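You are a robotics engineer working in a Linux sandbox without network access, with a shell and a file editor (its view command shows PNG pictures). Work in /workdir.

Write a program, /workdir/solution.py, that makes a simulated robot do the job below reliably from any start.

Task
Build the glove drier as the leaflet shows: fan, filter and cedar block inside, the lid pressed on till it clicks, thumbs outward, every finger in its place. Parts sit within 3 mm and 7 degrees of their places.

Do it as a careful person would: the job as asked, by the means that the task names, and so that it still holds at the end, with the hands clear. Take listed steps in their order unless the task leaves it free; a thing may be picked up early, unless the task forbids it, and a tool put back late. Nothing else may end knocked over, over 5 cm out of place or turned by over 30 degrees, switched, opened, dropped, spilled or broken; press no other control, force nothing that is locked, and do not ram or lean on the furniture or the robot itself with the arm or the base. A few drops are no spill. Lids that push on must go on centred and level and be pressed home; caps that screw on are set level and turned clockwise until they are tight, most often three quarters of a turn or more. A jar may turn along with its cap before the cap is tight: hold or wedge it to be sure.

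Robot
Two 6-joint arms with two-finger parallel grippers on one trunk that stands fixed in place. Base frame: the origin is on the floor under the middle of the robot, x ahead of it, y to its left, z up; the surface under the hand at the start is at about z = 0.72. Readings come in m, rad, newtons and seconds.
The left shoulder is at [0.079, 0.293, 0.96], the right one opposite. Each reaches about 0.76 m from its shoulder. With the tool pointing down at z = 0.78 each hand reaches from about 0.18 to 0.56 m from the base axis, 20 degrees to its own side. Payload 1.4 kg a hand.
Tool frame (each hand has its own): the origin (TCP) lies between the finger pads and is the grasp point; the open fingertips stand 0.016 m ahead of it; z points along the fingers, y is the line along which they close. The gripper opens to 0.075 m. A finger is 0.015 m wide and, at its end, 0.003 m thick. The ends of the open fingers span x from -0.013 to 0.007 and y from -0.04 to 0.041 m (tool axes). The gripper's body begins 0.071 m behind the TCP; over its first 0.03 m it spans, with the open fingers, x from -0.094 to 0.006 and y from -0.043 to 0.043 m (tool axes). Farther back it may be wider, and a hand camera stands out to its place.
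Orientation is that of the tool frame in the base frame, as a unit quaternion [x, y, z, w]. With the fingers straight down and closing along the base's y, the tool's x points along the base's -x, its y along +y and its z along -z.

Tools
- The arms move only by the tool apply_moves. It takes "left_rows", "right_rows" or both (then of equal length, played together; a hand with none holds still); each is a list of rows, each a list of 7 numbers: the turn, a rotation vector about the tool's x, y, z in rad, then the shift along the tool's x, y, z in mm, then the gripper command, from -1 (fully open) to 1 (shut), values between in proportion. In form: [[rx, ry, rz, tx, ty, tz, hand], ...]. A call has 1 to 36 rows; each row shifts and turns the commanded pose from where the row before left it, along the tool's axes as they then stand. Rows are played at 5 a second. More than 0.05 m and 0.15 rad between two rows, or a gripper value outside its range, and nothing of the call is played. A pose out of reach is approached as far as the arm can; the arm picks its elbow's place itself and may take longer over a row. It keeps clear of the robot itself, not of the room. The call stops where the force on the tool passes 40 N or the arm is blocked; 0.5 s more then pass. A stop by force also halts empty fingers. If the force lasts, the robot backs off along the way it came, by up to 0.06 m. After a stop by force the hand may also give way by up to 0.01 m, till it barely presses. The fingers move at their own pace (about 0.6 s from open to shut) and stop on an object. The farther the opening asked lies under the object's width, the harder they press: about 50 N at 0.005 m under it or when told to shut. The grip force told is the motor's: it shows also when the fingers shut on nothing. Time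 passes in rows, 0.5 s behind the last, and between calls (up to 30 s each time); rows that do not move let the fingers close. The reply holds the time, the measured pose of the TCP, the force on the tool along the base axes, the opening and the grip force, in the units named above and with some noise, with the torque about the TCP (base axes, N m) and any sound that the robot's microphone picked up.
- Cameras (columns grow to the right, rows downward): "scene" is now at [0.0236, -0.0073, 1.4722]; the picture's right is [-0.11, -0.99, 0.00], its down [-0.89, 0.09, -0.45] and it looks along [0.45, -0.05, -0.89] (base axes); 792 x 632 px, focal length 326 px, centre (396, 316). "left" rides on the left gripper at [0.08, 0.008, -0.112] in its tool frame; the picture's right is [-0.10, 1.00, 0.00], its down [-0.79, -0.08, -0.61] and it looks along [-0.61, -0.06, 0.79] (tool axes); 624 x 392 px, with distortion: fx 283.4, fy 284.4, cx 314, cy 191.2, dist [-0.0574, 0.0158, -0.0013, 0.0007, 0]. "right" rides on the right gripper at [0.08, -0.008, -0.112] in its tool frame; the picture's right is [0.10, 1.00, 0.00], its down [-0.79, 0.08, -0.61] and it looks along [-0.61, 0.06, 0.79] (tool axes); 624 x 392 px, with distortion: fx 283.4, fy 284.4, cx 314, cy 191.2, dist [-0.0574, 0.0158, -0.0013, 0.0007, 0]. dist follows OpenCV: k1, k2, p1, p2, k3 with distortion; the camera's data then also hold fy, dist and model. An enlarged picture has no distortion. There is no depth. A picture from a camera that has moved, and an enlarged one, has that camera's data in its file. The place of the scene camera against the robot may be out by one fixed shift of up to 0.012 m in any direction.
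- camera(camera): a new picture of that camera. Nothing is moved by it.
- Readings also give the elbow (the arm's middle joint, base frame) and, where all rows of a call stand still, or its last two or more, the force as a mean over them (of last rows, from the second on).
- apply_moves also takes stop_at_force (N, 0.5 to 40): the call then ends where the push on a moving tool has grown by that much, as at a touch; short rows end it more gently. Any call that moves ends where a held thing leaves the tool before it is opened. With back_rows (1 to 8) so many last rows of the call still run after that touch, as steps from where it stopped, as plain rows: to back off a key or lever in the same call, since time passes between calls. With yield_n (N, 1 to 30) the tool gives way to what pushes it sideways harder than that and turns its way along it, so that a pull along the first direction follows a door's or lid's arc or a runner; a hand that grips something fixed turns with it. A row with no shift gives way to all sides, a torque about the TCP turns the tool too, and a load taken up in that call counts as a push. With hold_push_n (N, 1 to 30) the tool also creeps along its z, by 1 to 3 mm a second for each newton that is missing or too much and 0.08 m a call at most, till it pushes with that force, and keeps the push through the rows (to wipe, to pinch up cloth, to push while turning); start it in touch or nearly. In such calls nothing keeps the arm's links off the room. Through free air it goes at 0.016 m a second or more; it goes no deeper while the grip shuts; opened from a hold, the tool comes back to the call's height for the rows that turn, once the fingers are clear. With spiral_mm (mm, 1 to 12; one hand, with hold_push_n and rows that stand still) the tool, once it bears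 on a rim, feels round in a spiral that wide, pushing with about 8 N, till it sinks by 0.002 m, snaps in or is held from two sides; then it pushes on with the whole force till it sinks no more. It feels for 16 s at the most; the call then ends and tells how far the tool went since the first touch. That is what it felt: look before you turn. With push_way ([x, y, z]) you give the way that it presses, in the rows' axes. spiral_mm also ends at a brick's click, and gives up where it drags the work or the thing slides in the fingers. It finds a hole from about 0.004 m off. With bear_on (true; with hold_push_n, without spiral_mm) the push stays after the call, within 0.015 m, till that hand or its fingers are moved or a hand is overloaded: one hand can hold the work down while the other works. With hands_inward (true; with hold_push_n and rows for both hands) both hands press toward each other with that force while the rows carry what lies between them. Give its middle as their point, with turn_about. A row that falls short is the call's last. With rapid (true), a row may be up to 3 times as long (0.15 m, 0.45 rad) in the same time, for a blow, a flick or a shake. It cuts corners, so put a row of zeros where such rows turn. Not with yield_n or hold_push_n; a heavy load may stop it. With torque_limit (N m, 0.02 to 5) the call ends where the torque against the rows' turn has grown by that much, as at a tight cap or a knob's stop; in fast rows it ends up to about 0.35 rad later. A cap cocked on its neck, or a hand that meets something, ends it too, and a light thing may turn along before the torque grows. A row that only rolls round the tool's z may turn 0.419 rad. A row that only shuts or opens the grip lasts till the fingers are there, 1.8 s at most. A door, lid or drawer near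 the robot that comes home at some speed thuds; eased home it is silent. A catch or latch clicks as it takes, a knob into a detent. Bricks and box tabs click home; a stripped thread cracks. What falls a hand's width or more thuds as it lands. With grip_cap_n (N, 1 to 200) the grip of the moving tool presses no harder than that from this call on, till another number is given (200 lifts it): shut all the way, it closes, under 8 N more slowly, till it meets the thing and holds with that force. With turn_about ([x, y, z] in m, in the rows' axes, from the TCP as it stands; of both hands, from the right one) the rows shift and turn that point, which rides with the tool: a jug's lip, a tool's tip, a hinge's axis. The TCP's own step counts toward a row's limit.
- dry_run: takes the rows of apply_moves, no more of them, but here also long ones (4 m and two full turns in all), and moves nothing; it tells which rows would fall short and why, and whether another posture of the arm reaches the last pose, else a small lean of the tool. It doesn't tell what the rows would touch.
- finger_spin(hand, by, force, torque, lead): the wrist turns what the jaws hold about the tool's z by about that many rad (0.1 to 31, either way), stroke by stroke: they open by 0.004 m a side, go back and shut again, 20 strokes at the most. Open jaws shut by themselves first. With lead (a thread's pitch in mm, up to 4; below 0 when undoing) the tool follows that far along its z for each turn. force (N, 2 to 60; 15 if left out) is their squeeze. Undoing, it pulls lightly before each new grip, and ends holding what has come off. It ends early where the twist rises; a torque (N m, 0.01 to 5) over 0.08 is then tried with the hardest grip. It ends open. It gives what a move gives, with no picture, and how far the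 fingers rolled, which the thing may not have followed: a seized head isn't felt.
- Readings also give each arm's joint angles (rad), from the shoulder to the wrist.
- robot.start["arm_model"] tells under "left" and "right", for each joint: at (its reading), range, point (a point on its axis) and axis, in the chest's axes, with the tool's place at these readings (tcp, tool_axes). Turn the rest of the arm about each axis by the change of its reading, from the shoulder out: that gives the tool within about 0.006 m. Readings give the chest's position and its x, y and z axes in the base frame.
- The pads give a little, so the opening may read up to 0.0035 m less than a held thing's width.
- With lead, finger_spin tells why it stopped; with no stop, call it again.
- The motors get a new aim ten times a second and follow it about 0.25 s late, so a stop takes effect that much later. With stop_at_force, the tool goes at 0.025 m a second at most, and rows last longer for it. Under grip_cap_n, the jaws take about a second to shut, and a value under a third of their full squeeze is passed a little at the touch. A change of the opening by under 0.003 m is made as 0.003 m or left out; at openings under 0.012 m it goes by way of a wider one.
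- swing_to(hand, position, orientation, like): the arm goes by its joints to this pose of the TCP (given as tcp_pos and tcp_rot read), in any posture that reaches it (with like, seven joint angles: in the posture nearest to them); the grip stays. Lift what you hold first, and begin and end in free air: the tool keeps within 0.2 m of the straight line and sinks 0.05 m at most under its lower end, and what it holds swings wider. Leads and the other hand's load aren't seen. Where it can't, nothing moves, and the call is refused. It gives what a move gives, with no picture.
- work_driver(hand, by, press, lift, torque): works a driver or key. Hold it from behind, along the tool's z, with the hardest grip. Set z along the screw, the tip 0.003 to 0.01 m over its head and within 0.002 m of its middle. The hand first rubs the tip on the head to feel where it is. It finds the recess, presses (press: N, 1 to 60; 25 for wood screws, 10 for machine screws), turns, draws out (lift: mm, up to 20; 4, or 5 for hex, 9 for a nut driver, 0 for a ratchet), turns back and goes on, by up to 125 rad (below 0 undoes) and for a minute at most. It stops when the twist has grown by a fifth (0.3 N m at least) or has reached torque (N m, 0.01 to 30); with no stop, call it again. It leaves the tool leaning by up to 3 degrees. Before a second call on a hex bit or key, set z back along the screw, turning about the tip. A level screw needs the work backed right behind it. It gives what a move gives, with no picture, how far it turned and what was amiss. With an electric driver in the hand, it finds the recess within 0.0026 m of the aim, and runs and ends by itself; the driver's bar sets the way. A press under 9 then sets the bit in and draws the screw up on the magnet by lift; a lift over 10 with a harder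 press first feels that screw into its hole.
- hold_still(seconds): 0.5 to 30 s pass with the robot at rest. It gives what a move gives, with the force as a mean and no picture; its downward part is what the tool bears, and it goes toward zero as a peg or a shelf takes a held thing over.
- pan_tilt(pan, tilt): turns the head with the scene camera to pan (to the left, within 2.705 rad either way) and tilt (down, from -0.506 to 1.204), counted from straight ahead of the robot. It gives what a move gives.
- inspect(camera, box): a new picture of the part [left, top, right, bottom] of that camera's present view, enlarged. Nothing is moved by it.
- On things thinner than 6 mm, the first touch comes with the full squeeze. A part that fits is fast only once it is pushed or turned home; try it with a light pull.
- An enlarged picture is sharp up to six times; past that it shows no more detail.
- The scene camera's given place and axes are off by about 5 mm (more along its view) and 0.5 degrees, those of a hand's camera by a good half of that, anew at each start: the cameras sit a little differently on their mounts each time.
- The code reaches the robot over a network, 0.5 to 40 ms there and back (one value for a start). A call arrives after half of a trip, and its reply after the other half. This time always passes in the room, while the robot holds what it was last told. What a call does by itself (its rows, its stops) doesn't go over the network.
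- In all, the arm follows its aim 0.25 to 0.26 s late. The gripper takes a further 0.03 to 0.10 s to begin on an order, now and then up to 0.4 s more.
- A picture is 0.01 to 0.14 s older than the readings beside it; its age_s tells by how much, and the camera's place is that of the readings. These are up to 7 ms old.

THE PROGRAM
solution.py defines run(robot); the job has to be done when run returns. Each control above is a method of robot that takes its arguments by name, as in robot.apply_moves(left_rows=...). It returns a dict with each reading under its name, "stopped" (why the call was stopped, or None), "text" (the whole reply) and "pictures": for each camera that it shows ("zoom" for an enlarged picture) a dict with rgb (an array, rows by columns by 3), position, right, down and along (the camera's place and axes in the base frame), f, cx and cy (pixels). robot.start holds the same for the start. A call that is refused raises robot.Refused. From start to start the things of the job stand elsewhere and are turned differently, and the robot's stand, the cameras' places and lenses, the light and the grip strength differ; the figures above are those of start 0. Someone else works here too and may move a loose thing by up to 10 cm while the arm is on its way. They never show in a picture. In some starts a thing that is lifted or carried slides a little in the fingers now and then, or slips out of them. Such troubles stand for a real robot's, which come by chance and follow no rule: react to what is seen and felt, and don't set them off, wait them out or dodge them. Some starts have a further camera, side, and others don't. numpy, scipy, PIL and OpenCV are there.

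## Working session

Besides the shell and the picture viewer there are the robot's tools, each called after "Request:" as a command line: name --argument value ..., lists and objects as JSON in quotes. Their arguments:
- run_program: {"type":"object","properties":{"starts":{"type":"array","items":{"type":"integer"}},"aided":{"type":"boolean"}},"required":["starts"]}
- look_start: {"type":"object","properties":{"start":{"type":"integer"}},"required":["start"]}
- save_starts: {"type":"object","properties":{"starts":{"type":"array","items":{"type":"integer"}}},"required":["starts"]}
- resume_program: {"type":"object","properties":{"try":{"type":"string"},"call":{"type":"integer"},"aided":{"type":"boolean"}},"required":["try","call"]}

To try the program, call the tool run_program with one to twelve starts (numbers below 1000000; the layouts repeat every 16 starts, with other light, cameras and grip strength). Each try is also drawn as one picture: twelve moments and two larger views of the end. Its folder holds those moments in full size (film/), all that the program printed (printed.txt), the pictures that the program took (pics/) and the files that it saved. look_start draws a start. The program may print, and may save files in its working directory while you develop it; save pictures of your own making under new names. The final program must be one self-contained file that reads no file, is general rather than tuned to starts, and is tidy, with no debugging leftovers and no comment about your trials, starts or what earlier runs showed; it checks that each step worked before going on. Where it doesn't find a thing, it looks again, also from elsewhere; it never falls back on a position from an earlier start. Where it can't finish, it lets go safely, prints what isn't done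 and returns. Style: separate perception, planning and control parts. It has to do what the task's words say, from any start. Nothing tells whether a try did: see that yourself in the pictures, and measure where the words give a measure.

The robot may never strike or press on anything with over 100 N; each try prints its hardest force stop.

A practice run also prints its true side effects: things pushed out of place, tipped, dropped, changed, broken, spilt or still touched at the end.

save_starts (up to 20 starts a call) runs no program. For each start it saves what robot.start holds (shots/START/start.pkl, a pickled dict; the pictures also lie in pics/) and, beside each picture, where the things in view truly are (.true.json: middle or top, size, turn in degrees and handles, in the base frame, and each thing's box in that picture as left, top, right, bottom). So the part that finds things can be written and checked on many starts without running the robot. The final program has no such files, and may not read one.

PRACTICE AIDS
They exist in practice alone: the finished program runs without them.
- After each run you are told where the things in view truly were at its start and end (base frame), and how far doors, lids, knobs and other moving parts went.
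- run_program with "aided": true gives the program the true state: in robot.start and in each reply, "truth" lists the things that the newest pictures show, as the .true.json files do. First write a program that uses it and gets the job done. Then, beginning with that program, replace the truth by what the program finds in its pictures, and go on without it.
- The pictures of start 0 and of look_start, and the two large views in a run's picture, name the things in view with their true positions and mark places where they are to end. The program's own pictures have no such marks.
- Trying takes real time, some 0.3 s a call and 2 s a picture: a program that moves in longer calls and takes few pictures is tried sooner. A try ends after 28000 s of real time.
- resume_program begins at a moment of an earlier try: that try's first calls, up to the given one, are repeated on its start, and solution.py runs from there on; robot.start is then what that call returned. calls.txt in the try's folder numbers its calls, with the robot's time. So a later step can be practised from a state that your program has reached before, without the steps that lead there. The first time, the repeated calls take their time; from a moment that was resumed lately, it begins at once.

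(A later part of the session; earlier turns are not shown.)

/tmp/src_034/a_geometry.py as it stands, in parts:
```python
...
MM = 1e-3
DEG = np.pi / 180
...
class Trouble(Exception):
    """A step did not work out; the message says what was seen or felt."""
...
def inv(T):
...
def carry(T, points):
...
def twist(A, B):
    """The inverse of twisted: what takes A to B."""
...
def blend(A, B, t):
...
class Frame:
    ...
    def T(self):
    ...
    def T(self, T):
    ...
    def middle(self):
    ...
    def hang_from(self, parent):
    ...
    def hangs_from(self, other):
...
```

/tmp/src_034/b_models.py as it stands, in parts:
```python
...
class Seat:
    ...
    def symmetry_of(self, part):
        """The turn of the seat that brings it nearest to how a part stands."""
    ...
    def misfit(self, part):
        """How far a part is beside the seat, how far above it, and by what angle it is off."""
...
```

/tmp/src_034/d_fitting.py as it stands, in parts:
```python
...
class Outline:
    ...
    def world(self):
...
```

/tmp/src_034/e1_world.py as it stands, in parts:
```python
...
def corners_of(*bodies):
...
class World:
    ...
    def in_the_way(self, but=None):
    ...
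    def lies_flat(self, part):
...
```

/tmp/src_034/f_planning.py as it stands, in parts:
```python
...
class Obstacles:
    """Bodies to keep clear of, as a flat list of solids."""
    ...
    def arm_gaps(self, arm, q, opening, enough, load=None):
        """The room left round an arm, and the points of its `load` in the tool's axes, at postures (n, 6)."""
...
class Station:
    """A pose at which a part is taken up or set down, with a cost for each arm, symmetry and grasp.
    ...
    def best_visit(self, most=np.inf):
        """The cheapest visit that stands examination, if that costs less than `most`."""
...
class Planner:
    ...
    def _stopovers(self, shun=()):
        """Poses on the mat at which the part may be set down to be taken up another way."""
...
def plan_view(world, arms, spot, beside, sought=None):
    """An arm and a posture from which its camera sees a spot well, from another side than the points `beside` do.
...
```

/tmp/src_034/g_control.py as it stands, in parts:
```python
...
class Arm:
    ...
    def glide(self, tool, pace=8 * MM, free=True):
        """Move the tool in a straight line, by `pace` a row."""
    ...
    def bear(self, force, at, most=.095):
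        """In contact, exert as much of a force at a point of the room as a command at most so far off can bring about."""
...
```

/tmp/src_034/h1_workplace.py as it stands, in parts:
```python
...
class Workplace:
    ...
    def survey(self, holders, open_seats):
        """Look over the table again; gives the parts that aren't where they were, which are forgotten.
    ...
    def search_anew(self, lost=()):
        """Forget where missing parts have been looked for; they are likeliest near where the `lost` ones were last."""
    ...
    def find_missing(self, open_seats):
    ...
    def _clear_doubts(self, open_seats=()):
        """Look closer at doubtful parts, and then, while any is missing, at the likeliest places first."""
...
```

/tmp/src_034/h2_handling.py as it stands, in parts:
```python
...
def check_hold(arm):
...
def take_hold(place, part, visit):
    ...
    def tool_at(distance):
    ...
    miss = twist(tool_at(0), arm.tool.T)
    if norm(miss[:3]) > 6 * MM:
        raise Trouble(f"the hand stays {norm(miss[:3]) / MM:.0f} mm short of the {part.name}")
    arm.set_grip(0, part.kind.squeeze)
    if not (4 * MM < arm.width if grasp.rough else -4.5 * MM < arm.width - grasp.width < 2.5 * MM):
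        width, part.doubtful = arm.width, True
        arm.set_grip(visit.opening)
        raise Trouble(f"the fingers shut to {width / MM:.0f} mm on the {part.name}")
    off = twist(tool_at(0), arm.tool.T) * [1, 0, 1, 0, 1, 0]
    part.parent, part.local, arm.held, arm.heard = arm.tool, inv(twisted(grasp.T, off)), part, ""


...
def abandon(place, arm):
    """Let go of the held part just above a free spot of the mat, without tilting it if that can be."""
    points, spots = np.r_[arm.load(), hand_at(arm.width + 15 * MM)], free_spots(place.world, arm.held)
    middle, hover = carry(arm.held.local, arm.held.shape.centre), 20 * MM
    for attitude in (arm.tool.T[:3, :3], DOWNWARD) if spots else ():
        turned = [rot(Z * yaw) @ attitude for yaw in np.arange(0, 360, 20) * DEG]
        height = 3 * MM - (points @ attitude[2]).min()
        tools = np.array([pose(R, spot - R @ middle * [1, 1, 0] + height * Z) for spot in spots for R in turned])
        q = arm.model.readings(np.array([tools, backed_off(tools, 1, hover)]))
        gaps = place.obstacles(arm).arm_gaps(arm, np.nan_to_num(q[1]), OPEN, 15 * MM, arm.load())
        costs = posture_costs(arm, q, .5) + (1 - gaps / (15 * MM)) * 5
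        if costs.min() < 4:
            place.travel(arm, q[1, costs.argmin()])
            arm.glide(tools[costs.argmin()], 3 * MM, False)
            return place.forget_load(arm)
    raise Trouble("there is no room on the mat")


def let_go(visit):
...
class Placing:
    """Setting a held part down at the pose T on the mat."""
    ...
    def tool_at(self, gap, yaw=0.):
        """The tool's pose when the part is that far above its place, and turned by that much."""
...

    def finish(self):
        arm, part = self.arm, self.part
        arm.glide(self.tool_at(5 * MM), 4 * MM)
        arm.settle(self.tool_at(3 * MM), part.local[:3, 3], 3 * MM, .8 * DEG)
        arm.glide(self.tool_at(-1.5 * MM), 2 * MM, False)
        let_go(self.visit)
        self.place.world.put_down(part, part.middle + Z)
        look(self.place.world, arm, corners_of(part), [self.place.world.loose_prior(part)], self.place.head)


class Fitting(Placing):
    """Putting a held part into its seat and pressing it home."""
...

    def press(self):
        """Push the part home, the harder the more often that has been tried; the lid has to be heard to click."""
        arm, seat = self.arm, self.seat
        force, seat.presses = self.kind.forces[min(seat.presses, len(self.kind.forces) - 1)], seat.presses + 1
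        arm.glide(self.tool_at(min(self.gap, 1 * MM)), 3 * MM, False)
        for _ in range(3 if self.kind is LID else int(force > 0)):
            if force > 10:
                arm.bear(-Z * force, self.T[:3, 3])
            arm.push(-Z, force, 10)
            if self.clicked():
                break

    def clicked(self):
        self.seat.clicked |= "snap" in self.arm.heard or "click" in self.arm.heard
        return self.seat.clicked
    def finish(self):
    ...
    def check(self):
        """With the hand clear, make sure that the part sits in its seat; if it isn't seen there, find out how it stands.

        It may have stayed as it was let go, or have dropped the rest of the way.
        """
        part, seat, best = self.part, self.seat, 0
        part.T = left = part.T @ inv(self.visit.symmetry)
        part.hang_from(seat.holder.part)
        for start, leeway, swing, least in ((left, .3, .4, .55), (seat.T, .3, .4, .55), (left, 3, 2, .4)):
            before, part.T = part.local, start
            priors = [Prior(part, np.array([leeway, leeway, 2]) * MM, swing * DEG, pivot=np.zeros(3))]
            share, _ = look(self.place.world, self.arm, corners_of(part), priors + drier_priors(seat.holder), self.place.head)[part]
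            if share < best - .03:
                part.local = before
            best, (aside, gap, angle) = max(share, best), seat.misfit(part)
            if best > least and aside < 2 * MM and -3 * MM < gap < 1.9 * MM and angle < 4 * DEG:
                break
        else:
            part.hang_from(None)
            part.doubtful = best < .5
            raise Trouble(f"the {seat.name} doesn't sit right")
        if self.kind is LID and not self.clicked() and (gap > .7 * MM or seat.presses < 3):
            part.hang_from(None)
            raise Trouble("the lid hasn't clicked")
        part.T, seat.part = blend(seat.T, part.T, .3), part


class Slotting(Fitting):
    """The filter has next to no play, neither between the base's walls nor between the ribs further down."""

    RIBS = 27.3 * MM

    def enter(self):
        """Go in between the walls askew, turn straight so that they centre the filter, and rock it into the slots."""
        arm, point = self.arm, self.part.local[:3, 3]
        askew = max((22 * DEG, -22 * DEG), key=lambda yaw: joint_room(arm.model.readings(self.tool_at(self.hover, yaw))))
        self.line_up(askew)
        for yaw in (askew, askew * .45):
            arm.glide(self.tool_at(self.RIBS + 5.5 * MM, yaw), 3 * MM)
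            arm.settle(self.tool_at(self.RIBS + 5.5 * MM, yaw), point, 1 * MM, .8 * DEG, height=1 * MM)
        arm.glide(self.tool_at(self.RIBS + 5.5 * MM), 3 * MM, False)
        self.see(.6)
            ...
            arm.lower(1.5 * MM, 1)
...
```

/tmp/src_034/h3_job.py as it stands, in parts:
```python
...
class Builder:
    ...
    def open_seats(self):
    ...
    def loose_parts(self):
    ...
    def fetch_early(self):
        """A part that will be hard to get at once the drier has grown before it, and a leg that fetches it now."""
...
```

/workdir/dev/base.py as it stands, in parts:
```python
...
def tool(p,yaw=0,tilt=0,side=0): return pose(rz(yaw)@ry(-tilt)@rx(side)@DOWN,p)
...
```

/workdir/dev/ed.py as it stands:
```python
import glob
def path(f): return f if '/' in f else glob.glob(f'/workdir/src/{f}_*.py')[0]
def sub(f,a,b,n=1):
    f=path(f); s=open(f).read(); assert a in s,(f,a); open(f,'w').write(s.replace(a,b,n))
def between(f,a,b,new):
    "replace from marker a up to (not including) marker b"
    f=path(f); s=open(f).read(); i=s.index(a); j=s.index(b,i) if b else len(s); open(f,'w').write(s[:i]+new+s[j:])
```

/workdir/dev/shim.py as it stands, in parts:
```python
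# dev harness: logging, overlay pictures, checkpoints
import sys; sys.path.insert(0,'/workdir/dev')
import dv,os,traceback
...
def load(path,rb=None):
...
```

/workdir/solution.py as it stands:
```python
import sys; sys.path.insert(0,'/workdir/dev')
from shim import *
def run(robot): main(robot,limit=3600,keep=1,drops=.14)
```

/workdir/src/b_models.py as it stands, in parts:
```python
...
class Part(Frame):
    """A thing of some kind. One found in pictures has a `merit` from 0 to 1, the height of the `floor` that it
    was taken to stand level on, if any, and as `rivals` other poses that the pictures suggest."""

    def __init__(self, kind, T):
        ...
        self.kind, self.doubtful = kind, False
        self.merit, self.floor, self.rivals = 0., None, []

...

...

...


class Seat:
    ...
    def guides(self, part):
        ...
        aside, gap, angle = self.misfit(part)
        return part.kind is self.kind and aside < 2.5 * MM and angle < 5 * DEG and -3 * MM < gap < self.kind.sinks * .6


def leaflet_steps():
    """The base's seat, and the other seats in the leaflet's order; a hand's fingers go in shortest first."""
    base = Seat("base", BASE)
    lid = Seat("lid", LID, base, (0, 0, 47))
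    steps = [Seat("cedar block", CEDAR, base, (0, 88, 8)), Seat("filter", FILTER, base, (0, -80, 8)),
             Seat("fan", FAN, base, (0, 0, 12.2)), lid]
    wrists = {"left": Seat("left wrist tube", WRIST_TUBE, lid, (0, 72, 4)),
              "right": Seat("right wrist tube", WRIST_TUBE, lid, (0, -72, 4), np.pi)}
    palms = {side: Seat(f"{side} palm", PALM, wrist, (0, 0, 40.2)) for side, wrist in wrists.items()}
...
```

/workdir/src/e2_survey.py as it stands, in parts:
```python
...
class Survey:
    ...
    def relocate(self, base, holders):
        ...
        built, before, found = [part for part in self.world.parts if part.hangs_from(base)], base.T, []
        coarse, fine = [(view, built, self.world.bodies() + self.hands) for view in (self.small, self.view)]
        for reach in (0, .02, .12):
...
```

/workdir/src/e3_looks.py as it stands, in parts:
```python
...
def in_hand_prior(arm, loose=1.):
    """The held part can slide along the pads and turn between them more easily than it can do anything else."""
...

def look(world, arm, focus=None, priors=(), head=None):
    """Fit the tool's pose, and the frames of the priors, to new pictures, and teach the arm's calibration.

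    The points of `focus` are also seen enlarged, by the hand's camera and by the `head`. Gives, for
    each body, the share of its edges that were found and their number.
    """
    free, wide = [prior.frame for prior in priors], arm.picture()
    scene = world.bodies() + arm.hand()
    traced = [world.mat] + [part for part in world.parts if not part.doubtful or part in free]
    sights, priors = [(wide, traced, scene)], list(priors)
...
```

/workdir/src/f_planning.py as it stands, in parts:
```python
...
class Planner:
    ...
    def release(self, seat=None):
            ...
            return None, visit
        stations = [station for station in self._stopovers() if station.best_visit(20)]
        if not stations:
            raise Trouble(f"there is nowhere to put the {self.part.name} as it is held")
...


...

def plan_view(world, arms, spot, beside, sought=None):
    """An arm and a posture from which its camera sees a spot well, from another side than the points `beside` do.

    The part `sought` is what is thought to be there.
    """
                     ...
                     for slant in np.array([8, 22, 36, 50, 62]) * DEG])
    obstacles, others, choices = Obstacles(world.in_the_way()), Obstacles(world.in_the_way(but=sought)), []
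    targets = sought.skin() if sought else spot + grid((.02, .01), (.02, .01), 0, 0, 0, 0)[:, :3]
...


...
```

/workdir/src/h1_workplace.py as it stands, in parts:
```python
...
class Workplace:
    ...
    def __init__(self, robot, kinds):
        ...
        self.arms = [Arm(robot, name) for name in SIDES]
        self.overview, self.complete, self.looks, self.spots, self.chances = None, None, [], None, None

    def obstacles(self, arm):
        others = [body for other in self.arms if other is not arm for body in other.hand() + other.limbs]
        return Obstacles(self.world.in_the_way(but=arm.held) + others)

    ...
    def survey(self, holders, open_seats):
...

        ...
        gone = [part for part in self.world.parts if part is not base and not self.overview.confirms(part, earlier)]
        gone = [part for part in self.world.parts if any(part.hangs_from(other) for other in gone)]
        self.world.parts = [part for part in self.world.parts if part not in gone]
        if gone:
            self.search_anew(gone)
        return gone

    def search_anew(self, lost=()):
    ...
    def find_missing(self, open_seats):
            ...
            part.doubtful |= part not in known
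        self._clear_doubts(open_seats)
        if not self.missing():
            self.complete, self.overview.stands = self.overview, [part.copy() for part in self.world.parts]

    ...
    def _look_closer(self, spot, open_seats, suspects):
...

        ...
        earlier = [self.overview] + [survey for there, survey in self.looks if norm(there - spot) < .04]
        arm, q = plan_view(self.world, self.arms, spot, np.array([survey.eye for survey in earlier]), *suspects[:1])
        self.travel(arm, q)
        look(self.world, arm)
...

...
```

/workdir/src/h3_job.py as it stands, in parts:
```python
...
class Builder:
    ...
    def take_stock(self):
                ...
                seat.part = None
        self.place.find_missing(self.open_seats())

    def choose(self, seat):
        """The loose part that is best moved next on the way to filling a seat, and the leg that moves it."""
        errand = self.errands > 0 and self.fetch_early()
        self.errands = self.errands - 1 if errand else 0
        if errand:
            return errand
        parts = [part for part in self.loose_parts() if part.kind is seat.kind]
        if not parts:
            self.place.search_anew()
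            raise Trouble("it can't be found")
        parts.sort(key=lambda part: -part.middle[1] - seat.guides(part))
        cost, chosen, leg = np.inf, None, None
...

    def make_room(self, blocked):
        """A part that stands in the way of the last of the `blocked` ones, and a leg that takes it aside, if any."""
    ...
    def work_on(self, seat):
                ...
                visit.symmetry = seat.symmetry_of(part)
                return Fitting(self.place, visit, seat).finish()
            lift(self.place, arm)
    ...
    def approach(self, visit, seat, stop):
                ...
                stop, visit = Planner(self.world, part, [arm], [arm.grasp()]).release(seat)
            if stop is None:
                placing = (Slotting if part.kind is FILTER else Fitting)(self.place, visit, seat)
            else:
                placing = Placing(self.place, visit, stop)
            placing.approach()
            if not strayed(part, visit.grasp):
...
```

```bash
cd /workdir; cat > /tmp/e.py <<'E'
import sys; sys.path.insert(0,'/workdir/dev')
from ed import *
sub('b','''        return part.kind is self.kind and aside < 2.5 * MM and angle < 5 * DEG and -3 * MM < gap < self.kind.sinks * .6
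''','''        return part.kind is self.kind and aside < 2.5 * MM and angle < 5 * DEG and -3 * MM < gap < self.kind.sinks * .6

    def holds(self, part):
        """Whether a part sits right in it."""
        aside, gap, angle = self.misfit(part)
        return part.kind is self.kind and aside < 2 * MM and angle < 4 * DEG and -3 * MM < gap < 1.9 * MM

    def fill(self, part):
        part.hang_from(self.holder.part)
        part.T, self.part = blend(self.T, part.T @ inv(self.symmetry_of(part)), .3), part
''')
sub('b','''    was taken to stand level on, if any, and as `rivals` other poses that the pictures suggest."""''',
'''    was taken to stand level on, if any, and as `rivals` other poses that the pictures suggest.
    Its `origin` is where it lay flat before it was taken up."""''')
sub('b','self.merit, self.floor, self.rivals = 0., None, []','self.merit, self.floor, self.rivals, self.origin = 0., None, [], None')
sub('e2','''        coarse, fine = [(view, built''','''        for seat in holders[1:]:   # what was seen rocking in its seat has settled since
            seat.part.T = seat.T
        coarse, fine = [(view, built''')
sub('e3','def look(world, arm, focus=None, priors=(), head=None):','def look(world, arm, focus=None, priors=(), head=None, unheeded=None):')
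sub('e3','''    The points of `focus` are also seen enlarged, by the hand's camera and by the `head`. Gives, for
    each body, the share of its edges that were found and their number.
''','''    The points of `focus` are also seen enlarged, by the hand's camera and by the `head`. The edges of the `unheeded`
    part and of all in it are left out. Gives, for each other body, the share of its edges that were found and their number.
''')
sub('e3','if not part.doubtful or part in free]','if part in free or not (part.doubtful or part.hangs_from(unheeded))]')
sub('f','''        stations = [station for station in self._stopovers() if station.best_visit(20)]
''','''        back = [Station(self, self.part.origin, 20 * MM)] if self.kind.large and self.part.origin is not None else []
        stations = [station for station in self._stopovers() + back if station.best_visit(20)]
''')
sub('f','def plan_view(world, arms, spot, beside, sought=None):','def plan_view(world, arms, spot, beside, ghosts, sought=None):')
sub('f','''    The part `sought` is what is thought to be there.''','''    `ghosts` are further bodies to keep clear of. The part `sought` is what is thought to be there.''')
sub('f','Obstacles(world.in_the_way()), Obstacles','Obstacles(world.in_the_way() + ghosts), Obstacles')
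sub('h1','''        self.overview, self.complete, self.looks, self.spots, self.chances = None, None, [], None, None
''','''        self.overview, self.complete, self.looks, self.spots, self.chances = None, None, [], None, None
        self.vanished = []   # parts that weren't seen where they were; till they are found, their places are kept clear of
''')
sub('h1','Obstacles(self.world.in_the_way(but=arm.held) + others)','Obstacles(self.world.in_the_way(but=arm.held) + others + self.vanished)')
sub('h1','''        gone = [part for part in self.world.parts if any(part.hangs_from(other) for other in gone)]
        self.world.parts = [part for part in self.world.parts if part not in gone]
        if gone:
            self.search_anew(gone)
        return gone
''','''        self.vanished = [part for part in self.world.parts if any(part.hangs_from(other) for other in gone)]
        self.world.parts = [part for part in self.world.parts if part not in self.vanished]
        if gone:
            self.search_anew(self.vanished)
        return self.vanished
''')
sub('h1','''        self._clear_doubts(open_seats)
        if not''','''        self._clear_doubts(open_seats)
        self.vanished = []
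        if not''')
sub('h1','''        arm, q = plan_view(self.world, self.arms, spot, np.array([survey.eye for survey in earlier]), *suspects[:1])
''','''        eyes = np.array([survey.eye for survey in earlier])
        arm, q = plan_view(self.world, self.arms, spot, eyes, self.vanished, *suspects[:1])
''')
sub('h2','''    off = twist(tool_at(0), arm.tool.T) * [1, 0, 1, 0, 1, 0]
''','''    off = twist(tool_at(0), arm.tool.T) * [1, 0, 1, 0, 1, 0]
    part.origin = part.T if world.lies_flat(part) else part.origin
''')
sub('h2','''        gaps = place.obstacles(arm).arm_gaps(arm, np.nan_to_num(q[1]), OPEN, 15 * MM, arm.load())
        costs''','''        gaps = np.minimum(*[obstacles.arm_gaps(arm, postures, OPEN, 15 * MM, arm.load())
                            for obstacles, postures in zip((others, place.obstacles(arm)), np.nan_to_num(q))])
        costs''')
sub('h2','''    middle, hover = carry(arm.held.local, arm.held.shape.centre), 20 * MM
''','''    middle, hover = carry(arm.held.local, arm.held.shape.centre), 20 * MM
    others = Obstacles([part for part in place.world.parts if part is not arm.held])
''')
between('h2','    def press(self):','    def finish(self):\n        for _ in range(4):','''    def press(self):
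        """Push the part home, the harder the more often that has been tried."""
        force = self.kind.forces[min(self.seat.presses, len(self.kind.forces) - 1)]
        self.seat.presses += 1
        self.arm.glide(self.tool_at(min(self.gap, 1 * MM)), 3 * MM, False)
        if force:
            self.push(force)

    def push(self, force):
        if force > 10:
            self.arm.bear(-Z * force, self.T[:3, 3])
        self.arm.push(-Z, force, 10)

''')
sub('h2','''        let_go(self.visit)
        self.check()
''','''        let_go(self.visit)
        self.check()
        self.seat.fill(self.part)
''')
between('h2','            best, (aside, gap, angle) = max','class Slotting','''            best = max(share, best)
            if best > least and seat.holds(part):
                return part.hang_from(None)
        part.hang_from(None)
        part.doubtful = best < .5
        raise Trouble(f"the {seat.name} doesn't sit right")


class Closing(Fitting):
    """The lid has to be heard to click. While it hovers, its shadow makes the base's edges misleading."""

    def see(self, loose):
        check_hold(self.arm)
        priors = [in_hand_prior(self.arm, loose)]
        look(self.place.world, self.arm, corners_of(self.part), priors, self.place.head, self.seat.base)

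    def push(self, force):
        for _ in range(3):
            super().push(force)
            if self.clicked():
                break

    def clicked(self):
        self.seat.clicked |= "snap" in self.arm.heard or "click" in self.arm.heard
        return self.seat.clicked

    def check(self):
        super().check()
        if not self.clicked() and (self.gap > .7 * MM or self.seat.presses < 3):
            raise Trouble("the lid hasn't clicked")


''')
open('/workdir/src/h2_handling.py','a').write('''

def fitting(place, visit, seat):
    return {LID: Closing, FILTER: Slotting}.get(seat.kind, Fitting)(place, visit, seat)
''')
sub('h3','return Fitting(self.place, visit, seat).finish()','return fitting(self.place, visit, seat).finish()')
sub('h3','''            if stop is None:
                placing = (Slotting if part.kind is FILTER else Fitting)(self.place, visit, seat)
            else:
                placing = Placing(self.place, visit, stop)
''','''            placing = fitting(self.place, visit, seat) if stop is None else Placing(self.place, visit, stop)
''')
sub('h3','''        self.place.find_missing(self.open_seats())

''','''        self.place.find_missing(self.open_seats())
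        while self.refill():
            self.place.find_missing(self.open_seats())

    def refill(self):
        """Count a part as fitted that is found to sit right in a seat into which it was pressed; tells whether there is one."""
        for seat, part in itertools.product(self.open_seats(), self.loose_parts()):
            if (seat.clicked if seat.kind is LID else seat.presses) and seat.holds(part) and not part.doubtful:
                seat.fill(part)
                return True
        return False

''')
sub('h3','''        errand = self.errands > 0 and self.fetch_early()
        self.errands = self.errands - 1 if errand else 0
        if errand:
''','''        errand = self.errands > 0 and self.fetch_early()
        self.errands = self.errands - 1 if errand else 0
        errand = errand or self.clear_drier(seat.kind)
        if errand:
''')
sub('h3','''    def make_room(self''','''    def clear_drier(self, due):
        """The topmost part that lies loose in or on the drier though another kind is due, and a leg that takes it away."""
        base = self.foundation.part
        for part in sorted(self.loose_parts(), key=lambda part: -part.middle[2]):
            if part.kind is not due and (np.abs(carry(inv(base.T), part.middle)[:2]) < base.shape.high[:2]).all():
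                leg = self.aside(part, [base])
                if leg:
                    return part, leg
        return None

    def make_room(self''')
E
python /tmp/e.py; grep -n "def hangs_from" -A4 src/a_geometry.py; grep -n "Fitting\|Slotting\|plan_view" dev/shim.py dev/p2.py dev/replay.py
```

```text
261:    def hangs_from(self, other):
262-        return self is other or (self.parent is not None and self.parent.hangs_from(other))
263-
264-    def copy(self):
265-        """A free-standing snapshot of this frame."""
dev/shim.py:51:@wrap(Fitting,'check')
```

```bash
cd /workdir; cat > /tmp/e.py <<'E'
import sys; sys.path.insert(0,'/workdir/dev')
from ed import *
sub('h2','''                return part.hang_from(None)
''','''                return
''')
sub('h2','''            raise Trouble("the lid hasn't clicked")''','''            self.part.hang_from(None)
            raise Trouble("the lid hasn't clicked")''')
E
python /tmp/e.py; cat dev/build.sh; dev/build.sh; wc solution.py; head -40 solution.py; python -c "
import ast,sys
src=open('/workdir/solution.py').read(); ast.parse(src); print(max(len(l) for l in src.split('\n')))
import importlib.util as u; s=u.spec_from_file_location('s','/workdir/solution.py'); m=u.module_from_spec(s); s.loader.exec_module(m); print('ok')"; python -m pyflakes solution.py 2>&1 | head; sed -n 1,200p dev/shim.py | cut -c1-210
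```

```text
#!/bin/bash
# single-file build -> $1 (default /workdir/solution.py)
cd /workdir; python3 - "${1:-/workdir/solution.py}" <<'P'
import glob,sys
s='\n\n'.join(open(f).read().rstrip('\n')+'\n' for f in sorted(glob.glob('src/*.py')))
open(sys.argv[1],'w').write(s); compile(s,'solution','exec')
P
  3138  20062 160753 solution.py
import itertools

import cv2
import numpy as np
from scipy.optimize import least_squares
from scipy.spatial import ConvexHull, HalfspaceIntersection
from scipy.spatial.transform import Rotation

MM = 1e-3
DEG = np.pi / 180
X, Y, Z = np.eye(3)


class Trouble(Exception):
    """A step did not work out; the message says what was seen or felt."""


def note(*what):
    """Progress report."""
    print(*what)


# ======================================================================================
# Geometry: rigid poses and convex solids
# ======================================================================================

def norm(v):
    return np.sqrt((np.asarray(v, float) ** 2).sum(-1))


def unit(v):
    return np.asarray(v, float) / np.maximum(norm(v), 1e-12)[..., None]


def rot(vector):
    return cv2.Rodrigues(np.asarray(vector, float))[0]


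def rotvec(R):
    return Rotation.from_matrix(R).as_rotvec()
135
ok
python3.13: No module named pyflakes
# dev harness: logging, overlay pictures, checkpoints
import sys; sys.path.insert(0,'/workdir/dev')
import dv,os,traceback
from dv import *
LOG=open('log.txt','a',buffering=1) if '/runs/' in os.getcwd() else sys.stdout; RB=[None]
def log(*a): print(*a,file=LOG)
def clock(): return RB[0].last.get('clock',0)
def note2(*a): log(f'!! t={clock():.0f}',*a)
dv.note=note2
TK={'glove drier lid':LID,'glove drier base':BASE,'fan wheel':FAN,'air filter':FILTER,'cedar block':CEDAR,'wrist tube':WRIST_TUBE,'drier palm':PALM,'little finger tube':LITTLE,'medium finger tube':MEDIUM,'long 
ORIG={}; PICS=[]; N=[0]; CUR=[None]
def wrap(owner,name):
    def deco(f):
        old=getattr(owner,name); ORIG.setdefault((owner,name),old); setattr(owner,name,lambda *a,**k:f(old,*a,**k))
    return deco
def r1(v,k=1000): return '['+' '.join(f'{x*k:.1f}' for x in np.atleast_1d(v))+']'
@wrap(Arm,'picture')
def _(old,*a): v=old(*a); PICS.append(v); return v
@wrap(Head,'picture')
def _(old,*a): v=old(*a); PICS.append(v); return v
def vs_truth(p):
    tru=RB[0].last.get('truth'); c=[t for t in tru or [] if TK.get(t['name']) is getattr(p,'kind',0)]
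    if not c: return ''
    t=min(c,key=lambda t:norm(t['centre']-p.middle))
    return f"e-t{r1(p.middle-t['centre'])} y{t.get('yaw')} t{t.get('tilt',0)}" if norm(t['centre']-p.middle)<.05 else ''
def state():
    f=CUR[0]
    if f is None or f.arm.held is not f.part: return ''
    D=inv(f.T)@f.part.T@inv(f.visit.symmetry); return f"p{r1(D[:3,3])} r{r1(rotvec(D[:3,:3]),1/DEG)}"
@wrap(dv,'look')
def _(old,world,arm,focus=None,priors=(),head=None):
    PICS.clear(); T0=arm.tool.T; p=priors[0].frame if priors else None; L0=p and p.local
    os.makedirs('lk',exist_ok=True); c0=sum(bool(l[2].get('pictures')) for l in RB[0].log); dump((world,arm,focus,priors,head,CUR[0] and CUR[0].part is p and getattr(CUR[0],'seat',None)),RB[0],f'lk/{N[0]+1:03d}
    r=old(world,arm,focus,priors,head); N[0]+=1
    pickle.dump(([(c0+k,v.f,v.centre) for k,v in enumerate(PICS)],RB[0].last.get('truth'),sys._getframe(2).f_code.co_qualname,sys._getframe(3).f_code.co_qualname),open(f'lk/{N[0]:03d}.pkl','ab'))
    os.makedirs('ov',exist_ok=True); tr=[world.mat]+world.parts
    ims=[draw(v,tr,world.bodies()+arm.hand()+arm.limbs,most=160) for v in PICS]; show(sheet([cv2.resize(i,None,fx=388/i.shape[0],fy=388/i.shape[0],interpolation=cv2.INTER_AREA) for i in ims],3),f'ov/{N[0]:03d}.
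    a=np.array(list(r.values())); d=twist(T0,arm.tool.T)
    log(f'   [{N[0]}] tool {norm(d[:3])*1e3:.1f}/{norm(d[3:])/DEG:.1f} ag {a[:,0]@a[:,1]/a[:,1].sum():.2f}',*([f'{r[p][0]:.2f}/{r[p][1]:.0f} d {norm(twist(L0,p.local)[:3])*1e3:.1f}/{norm(twist(L0,p.local)[3:])/
    return r
@wrap(Placing,'approach')
def _(old,s): CUR[0]=s; return old(s)
@wrap(Arm,'push')
def _(old,s,way,force,rows,**k):
    before=state(); n=len(RB[0].log); r=old(s,way,force,rows,**k); rep=RB[0].log[n][2]
    log('  ','spiral' if k else 'push',force,before,'->',state(),rep[s.name+'_wrist_force'],s.heard,(rep['stopped'] or '')[:50] if k and 'sank' not in (rep['stopped'] or '') else ''); return r
@wrap(Builder,'choose')
def _(old,s,seat):
    t=time.process_time(); part,leg=old(s,seat); g=leg[0].grasp.T
    log(f'== {seat.name} t={clock():.0f} {part.name}@{r1(part.middle)} {leg[0].arm.name} z{r1(g[:3,2],1)} y{r1(g[:3,1],1)}','PINCH' if leg[2] is None else '' if leg[1] is None else 'STOP'+r1(leg[1][:3,3])+r1(le
@wrap(Fitting,'check')
def _(old,s):
    T=s.seat.T
    try: old(s)
    finally: log('   seated',r1(np.array(s.seat.misfit(s.part))*[1,1,1e-3/DEG]*(2 if s.seat.part else 1)))
@wrap(Workplace,'_look_closer')
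def _(old,s,spot,seats,instead):
    if clock()>LIMIT[0]: raise Done()
    known=list(s.world.parts); r=old(s,spot,seats,instead); new=[p for p in s.world.parts if p not in known]
    log('  closer',r1(spot),*[p.name for p in instead],'->',*[f'{p.name}{"?"*int(p.doubtful)} {p.merit:.2f} {r1(p.middle)} tilt {np.arccos(p.T[2,2])/DEG:.0f} {vs_truth(p)}' for p in new])
    show(draw(r.view,s.world.parts,s.world.bodies(),most=160),f'ov/{N[0]:03d}c.jpg'); return r
@wrap(Survey,'confirms')
def _(old,s,part,earlier):
    r=old(s,part,earlier); ra,se=s.rate(part)
    if not r or (ra<.5 and se>.3): log('  confirms',part.name,r,round(ra,2),round(se,2))
    return r
@wrap(Builder,'take_stock')
def _(old,s):
    CUR[0]=None; k=len(s.steps)-len(s.left_to_do())
    if k!=getattr(s,'ck',-1): s.ck=k; checkpoint(s,RB[0],k)
    if k>=STOP[0] or clock()>LIMIT[0]: raise Done()
    try: old(s)
    finally:
        o=s.place.overview; px=o.view.project(carry(s.world.mat.T,box((-.3,.26),.62,(0,0)))); lo=np.maximum(px.min(0),0).astype(int); hi=px.max(0).astype(int)
        show(draw(o.view,s.world.parts,s.world.bodies(),gamma=1,most=100)[lo[1]:hi[1],lo[0]:hi[0]],f'ov/{N[0]:03d}s.jpg')
@wrap(Builder,'free_hands')
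def _(old,s):
    TROUBLES[0]-=1
    if TROUBLES[0]<0: raise Done()
    old(s)
LIMIT=[9e9]; STOP=[99]; TROUBLES=[99]
class Done(Exception): pass
@wrap(Workplace,'_find')
def _(old,s,survey,seats,**k):
    if KEEP[0] and s.missing(): os.makedirs('ov',exist_ok=True); dump((survey,s.missing(),seats,k,RB[0].last.get('truth')),RB[0],f'ov/{N[0]:03d}{"c" if survey.witness else "s"}.pkl')
    known=list(s.world.parts); miss=s.missing(); old(s,survey,seats,**k)
    if miss and not survey.witness:
        b=s.world.all_of(BASE)[0]; tru=RB[0].last.get('truth') or []; tb=[t for t in tru if TK.get(t['name']) is BASE]; off=(b.middle-tb[0]['centre'])*[1,1,0] if tb else 0
        for t in tru:
            if TK.get(t['name']) in miss and not any(p.kind is TK[t['name']] and norm(p.middle-t['centre']-off)<.012 for p in known): log('  TRUE',t['name'],r1(t['centre']+off),'rel',r1(t['centre']+off-b.T[:3,3
        log('  over',*[f'{p.name} {p.merit:.2f} {r1(p.middle)} tilt {np.arccos(p.T[2,2])/DEG:.0f}' for p in s.world.parts if p not in known])
KEEP=[0]
def checkpoint(b,rb,tag):
    dump((b,rb.first,rb.offset+len(rb.log)-1),rb,f'ck_{tag}.pkl')
    print(tag,rb.offset+len(rb.log)-1,file=open('ck.txt','a'))
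def dump(x,rb,name,light=False):
    class P(pickle.Pickler):
        def persistent_id(s,o):
            if o is rb: return 'robot'
            if isinstance(o,View): o._blurred={}
            if isinstance(o,Survey): o._maps={}
            if light and (isinstance(o,np.ndarray) and o.dtype==np.uint8 and o.ndim==3 or isinstance(o,(Survey,Workplace))): return 'robot'
            if light and isinstance(o,Shape): o._skins={} if o.reach>.3 else o._skins
            if isinstance(o,(Kind,Shape)):
                for k,v in vars(dv).items():
                    if v is o: return 'g:'+k
                    if isinstance(v,Kind) and v.shape is o: return 's:'+k
    with open(name,'wb') as f: P(f).dump(x)
def load(path,rb=None):
    class U(pickle.Unpickler):
        def persistent_load(s,p): return rb if p=='robot' else getattr(dv,p[2:]) if p[0]=='g' else getattr(dv,p[2:]).shape
    f=open(path,'rb'); x=U(f).load(); REST[0]=f; return x
REST=[None]
Survey.change=None; Survey.stood=[]; Survey._maps={}; Part.merit=0; Part.floor=None; Part.rivals=[]; Workplace.complete=None; Grasp.rough=False
def restore(rb,path):
    b,first,call=load(path,rb)
    for x in b.steps: x.__dict__.setdefault('presses',0); x.__dict__.setdefault('clicked',False)
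    for x in b.arms: x.heard=''
    b.__dict__.setdefault('errands',6)
    if rb: rb.start=rb.first=first; rb.offset=call
    return b
def main(robot,resume=None,stop=99,troubles=99,then=None,limit=2400,keep=0,drops=0,first=0):
    if drops: import inject; inject.arm(drops,first,robot)
    LIMIT[0]=limit; KEEP[0]=keep
    rb=RB[0]=B.Rec(robot); rb.first=robot.start; rb.offset=0; STOP[0]=stop; TROUBLES[0]=troubles; t=time.time()
    try:
        if resume:
            b=restore(rb,'/workdir/runs/'+resume); os.makedirs('ov',exist_ok=True)
            then(b) if then else b.carry_on()
        else: dv.run(rb)
    except Done: pass
    except Exception: log(traceback.format_exc()); print(traceback.format_exc()[-500:])
    log(f'END t={clock():.0f} real {time.time()-t:.0f} cpu {time.process_time():.0f}',{k:(n,round(x)) for k,(n,x) in B.TIMES.items()}); rb.save()
JL=[None]
def jlog(*a):
    if LOG is not sys.stdout:
        JL[0]=JL[0] or open('joints.txt','a',buffering=1); print(*a,file=JL[0])
def ri(v,k=1000): return ' '.join(f'{x*k:4.0f}' for x in v)
@wrap(Arm,'nudge')
def _(old,s,step):
    q=s.q; old(s,step); jlog(f'{clock():.0f} step',ri(step),'|lead',ri(s.aim-q-s.bias),'|went',ri(s.q-q))
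@wrap(Arm,'settle')
def _(old,s,tool,point,*a,**k):
    m=lambda:ri(carry(s.tool.T,point)-carry(tool,point))+f' {norm(twist(tool,s.tool.T)[3:])/DEG:.1f}'
    m0=m(); n=len(RB[0].log); r=old(s,tool,point,*a,**k); jlog(f'{clock():.0f} SETTLE {s.name[0]} {int(r)} n {len(RB[0].log)-n} q2 {s.q[2]:.2f} from',m0,'to',m(),'fr',ri(s.friction(s.q)),'bias',ri(s.bias)); ret
@wrap(Arm,'bear')
def _(old,s,*a):
    old(s,*a); log('   bear',state(),s.reply[s.name+'_wrist_force'],s.reply[s.name+'_moment'],s.reply.get('heard') or '')
```

```bash
cd /workdir; sed -i 's/def _(old,world,arm,focus=None,priors=(),head=None):/def _(old,world,arm,focus=None,priors=(),head=None,unheeded=None):/; s/r=old(world,arm,focus,priors,head); N/r=old(world,arm,focus,priors,head,unheeded); N/; s/Grasp.rough=False$/Grasp.rough=False; Workplace.vanished=[]; Part.origin=None/; s/\*(2 if s.seat.part else 1)//' dev/shim.py; rm -rf runs/02[0-6]_*/pics runs/031_*/pics runs/029_*/pics runs/030_*/pics; df -h . | tail -1
```

```text
/dev/vda        252G   43G   40G  52% /
```

Request:
run_program --starts '[88,89,90,91]' --aided false

```text
start 88: the program ran to its end; ended at 1270 s after 1145 calls; force stops 0; side effects: none; picture: runs/035_start88/film.png
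truly, at the start (base frame, m): glove drier base middle [0.426, -0.033, 0.752], turned -89.0 degrees; fan wheel middle [0.248, 0.216, 0.741], turned -115.0 degrees; air filter middle [0.334, -0.24, 0.744], turned 180.0 degrees; cedar block middle [0.237, -0.44, 0.741], turned -27.0 degrees; wrist tube middle [0.393, 0.394, 0.758], turned 121.0 degrees; drier palm middle [0.329, 0.337, 0.768], turned -89.0 degrees; little finger tube middle [0.469, 0.198, 0.754], turned 76.0 degrees; medium finger tube middle [0.256, 0.316, 0.761], turned -98.0 degrees; long finger tube middle [0.478, 0.163, 0.766], turned -89.0 degrees; medium finger tube middle [0.523, 0.236, 0.761], turned -158.0 degrees; thumb tube middle [0.383, 0.17, 0.753], turned 149.0 degrees; wrist tube middle [0.244, -0.286, 0.758], turned -156.0 degrees; drier palm middle [0.386, -0.264, 0.768], turned -105.0 degrees; little finger tube middle [0.344, -0.445, 0.754], turned -106.0 degrees; medium finger tube middle [0.629, -0.356, 0.752], turned -118.0 degrees; long finger tube middle [0.488, -0.427, 0.766], turned -89.0 degrees
truly, at the end (base frame, m): glove drier base middle [0.427, -0.033, 0.752], turned -89.0 degrees; fan wheel middle [0.427, -0.033, 0.753], turned 140.0 degrees; air filter middle [0.428, -0.113, 0.752], turned 91.0 degrees; wrist tube middle [0.426, 0.039, 0.809], turned 90.0 degrees; drier palm middle [0.426, 0.052, 0.859], turned 91.0 degrees; little finger tube middle [0.427, 0.003, 0.907], turned 107.0 degrees; medium finger tube middle [0.426, 0.026, 0.914], turned -22.0 degrees; long finger tube middle [0.426, 0.05, 0.92], turned -103.0 degrees; medium finger tube middle [0.426, 0.074, 0.914], turned -174.0 degrees; thumb tube middle [0.426, 0.102, 0.882], turned -165.0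 degrees; wrist tube middle [0.428, -0.105, 0.809], turned -88.0 degrees; drier palm middle [0.429, -0.119, 0.859], turned -87.0 degrees; little finger tube middle [0.426, -0.07, 0.907], turned 48.0 degrees; medium finger tube middle [0.43, -0.142, 0.914], turned -131.0 degrees; long finger tube middle [0.429, -0.118, 0.92], turned 65.0 degrees; medium finger tube middle [0.428, -0.094, 0.914], turned -3.0 degrees
the glove drier is built

start 89: the program ran to its end; ended at 1154 s after 1189 calls; force stops 0; side effects: none; picture: runs/035_start89/film.png
truly, at the start (base frame, m): glove drier base middle [0.42, -0.05, 0.752], turned -90.0 degrees; fan wheel middle [0.22, 0.23, 0.741], turned -4.0 degrees; air filter middle [0.23, -0.277, 0.744], turned -67.0 degrees; cedar block middle [0.425, -0.399, 0.741], turned 55.0 degrees; wrist tube middle [0.386, 0.137, 0.758], turned -147.0 degrees; drier palm middle [0.377, 0.375, 0.768], turned 110.0 degrees; little finger tube middle [0.556, 0.249, 0.727], turned 88.0 degrees; medium finger tube middle [0.508, 0.312, 0.761], turned 137.0 degrees; long finger tube middle [0.475, 0.145, 0.766], turned -90.0 degrees; medium finger tube middle [0.523, 0.123, 0.761], turned -20.0 degrees; thumb tube middle [0.232, 0.332, 0.753], turned -62.0 degrees; wrist tube middle [0.322, -0.298, 0.758], turned 83.0 degrees; drier palm middle [0.389, -0.218, 0.768], turned 0.0 degrees; little finger tube middle [0.277, -0.219, 0.754], turned -66.0 degrees; medium finger tube middle [0.546, -0.06, 0.752], turned 52.0 degrees; long finger tube middle [0.475, -0.445, 0.766], turned -90.0 degrees
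truly, at the end (base frame, m): glove drier base middle [0.42, -0.051, 0.752], turned -90.0 degrees; fan wheel middle [0.42, -0.051, 0.753], turned 115.0 degrees; wrist tube middle [0.42, 0.021, 0.809], turned 90.0 degrees; drier palm middle [0.421, 0.035, 0.859], turned 90.0 degrees; little finger tube middle [0.42, -0.087, 0.907], turned -1.0 degrees; medium finger tube middle [0.421, 0.01, 0.914], turned -43.0 degrees; long finger tube middle [0.421, 0.034, 0.92], turned -122.0 degrees; medium finger tube middle [0.421, 0.058, 0.914], turned -15.0 degrees; thumb tube middle [0.42, 0.085, 0.882], turned -61.0 degrees; wrist tube middle [0.42, -0.123, 0.809], turned 90.0 degrees; drier palm middle [0.42, -0.137, 0.859], turned -90.0 degrees; little finger tube middle [0.421, -0.014, 0.907], turned 145.0 degrees; medium finger tube middle [0.42, -0.111, 0.914], turned 52.0 degrees; long finger tube middle [0.42, -0.135, 0.92], turned 33.0 degrees; medium finger tube middle [0.42, -0.159, 0.914], turned -41.0 degrees; thumb tube middle [0.42, -0.187, 0.882], turned 54.0 degrees
fan: the right arm was stopped: out of reach
the glove drier is built

start 90: the program ran to its end; ended at 1380 s after 1497 calls; force stops 0; side effects: none; picture: runs/035_start90/film.png
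truly, at the start (base frame, m): glove drier base middle [0.42, -0.05, 0.752], turned -90.0 degrees; fan wheel middle [0.313, 0.237, 0.741], turned 85.0 degrees; air filter middle [0.201, -0.356, 0.744], turned -9.0 degrees; cedar block middle [0.366, -0.496, 0.74], turned 136.0 degrees; wrist tube middle [0.195, 0.28, 0.758], turned -19.0 degrees; drier palm middle [0.505, 0.447, 0.734], turned 9.0 degrees; little finger tube middle [0.555, 0.238, 0.727], turned 90.0 degrees; medium finger tube middle [0.317, 0.141, 0.761], turned 98.0 degrees; long finger tube middle [0.475, 0.145, 0.766], turned -90.0 degrees; medium finger tube middle [0.51, 0.131, 0.761], turned -83.0 degrees; thumb tube middle [0.51, 0.346, 0.753], turned 108.0 degrees; wrist tube middle [0.299, -0.229, 0.758], turned -61.0 degrees; drier palm middle [0.33, -0.353, 0.768], turned -90.0 degrees; little finger tube middle [0.252, -0.397, 0.754], turned 173.0 degrees; medium finger tube middle [0.504, -0.124, 0.761], turned -122.0 degrees; long finger tube middle [0.475, -0.445, 0.766], turned -90.0 degrees
truly, at the end (base frame, m): glove drier base middle [0.421, -0.051, 0.752], turned -90.0 degrees; fan wheel middle [0.421, -0.051, 0.753], turned 165.0 degrees; wrist tube middle [0.421, 0.021, 0.809], turned -90.0 degrees; drier palm middle [0.42, -0.136, 0.859], turned -91.0 degrees; little finger tube middle [0.421, -0.087, 0.907], turned 85.0 degrees; medium finger tube middle [0.422, 0.009, 0.914], turned 158.0 degrees; long finger tube middle [0.422, 0.033, 0.92], turned -105.0 degrees; medium finger tube middle [0.422, 0.057, 0.914], turned -69.0 degrees; thumb tube middle [0.422, 0.085, 0.882], turned 77.0 degrees; wrist tube middle [0.421, -0.123, 0.809], turned -91.0 degrees; drier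 palm middle [0.422, 0.035, 0.859], turned 90.0 degrees; little finger tube middle [0.422, -0.015, 0.907], turned -33.0 degrees; medium finger tube middle [0.42, -0.159, 0.914], turned -109.0 degrees; long finger tube middle [0.42, -0.135, 0.92], turned 90.0 degrees; medium finger tube middle [0.421, -0.111, 0.914], turned 154.0 degrees; thumb tube middle [0.42, -0.187, 0.882], turned -64.0 degrees
fan: the fan isn't seen where it was
the fan isn't where it was
right palm: the drier isn't seen where it was
the palm isn't where it was
the glove drier is built

start 91: the program ran to its end; ended at 1184 s after 1071 calls; force stops 0; side effects: none; picture: runs/035_start91/film.png
truly, at the start (base frame, m): glove drier base middle [0.47, 0.0, 0.752], turned -90.0 degrees; fan wheel middle [0.592, 0.406, 0.738], turned 166.0 degrees; air filter middle [0.27, -0.335, 0.744], turned -19.0 degrees; cedar block middle [0.286, -0.447, 0.739], turned -81.0 degrees; wrist tube middle [0.521, 0.401, 0.758], turned -100.0 degrees; drier palm middle [0.413, 0.219, 0.768], turned 146.0 degrees; little finger tube middle [0.607, 0.226, 0.728], turned -94.0 degrees; medium finger tube middle [0.408, 0.311, 0.761], turned -79.0 degrees; long finger tube middle [0.525, 0.195, 0.766], turned -90.0 degrees; medium finger tube middle [0.6, 0.161, 0.752], turned -122.0 degrees; thumb tube middle [0.457, 0.332, 0.753], turned 59.0 degrees; wrist tube middle [0.375, -0.285, 0.758], turned 69.0 degrees; drier palm middle [0.457, -0.356, 0.768], turned -79.0 degrees; little finger tube middle [0.354, -0.339, 0.754], turned 53.0 degrees; medium finger tube middle [0.565, -0.044, 0.761], turned 148.0 degrees; long finger tube middle [0.525, -0.395, 0.766], turned -90.0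 degrees
truly, at the end (base frame, m): glove drier base middle [0.471, 0.0, 0.752], turned -90.0 degrees; air filter middle [0.47, -0.08, 0.752], turned -90.0 degrees; wrist tube middle [0.471, 0.072, 0.809], turned -90.0 degrees; drier palm middle [0.471, 0.085, 0.859], turned 90.0 degrees; little finger tube middle [0.471, -0.036, 0.907], turned -115.0 degrees; medium finger tube middle [0.471, 0.06, 0.914], turned -35.0 degrees; long finger tube middle [0.471, 0.083, 0.92], turned -135.0 degrees; medium finger tube middle [0.471, 0.107, 0.914], turned -137.0 degrees; thumb tube middle [0.471, 0.135, 0.882], turned 87.0 degrees; wrist tube middle [0.47, -0.072, 0.809], turned 89.0 degrees; drier palm middle [0.47, -0.085, 0.859], turned -91.0 degrees; little finger tube middle [0.471, 0.036, 0.907], turned 6.0 degrees; medium finger tube middle [0.471, -0.06, 0.914], turned 161.0 degrees; long finger tube middle [0.47, -0.083, 0.92], turned 57.0 degrees; medium finger tube middle [0.47, -0.108, 0.914], turned -18.0 degrees; thumb tube middle [0.469, -0.136, 0.882], turned 138.0 degrees
the glove drier is built
```

```bash
cd /workdir; cp solution.py /tmp/solution_035.py; cp -r src /tmp/src_035; ls runs/035_start90; ls runs/035_start90/film; cat runs/035_start90/printed.txt; wc -l runs/035_start90/calls.txt; head -3 runs/035_start90/calls.txt | cut -c1-200
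```

```text
calls.txt
film
film.png
pics
printed.txt
solution.py
00_0s.png
01_58s.png
02_103s.png
03_162s.png
04_223s.png
05_314s.png
06_486s.png
07_685s.png
08_893s.png
09_1046s.png
10_1231s.png
11_1380s.png
fan: the fan isn't seen where it was
the fan isn't where it was
right palm: the drier isn't seen where it was
the palm isn't where it was
the glove drier is built
1497 runs/035_start90/calls.txt
1 2.9 s apply_moves
2 5.6 s apply_moves
3 6.7 s pan_tilt
```

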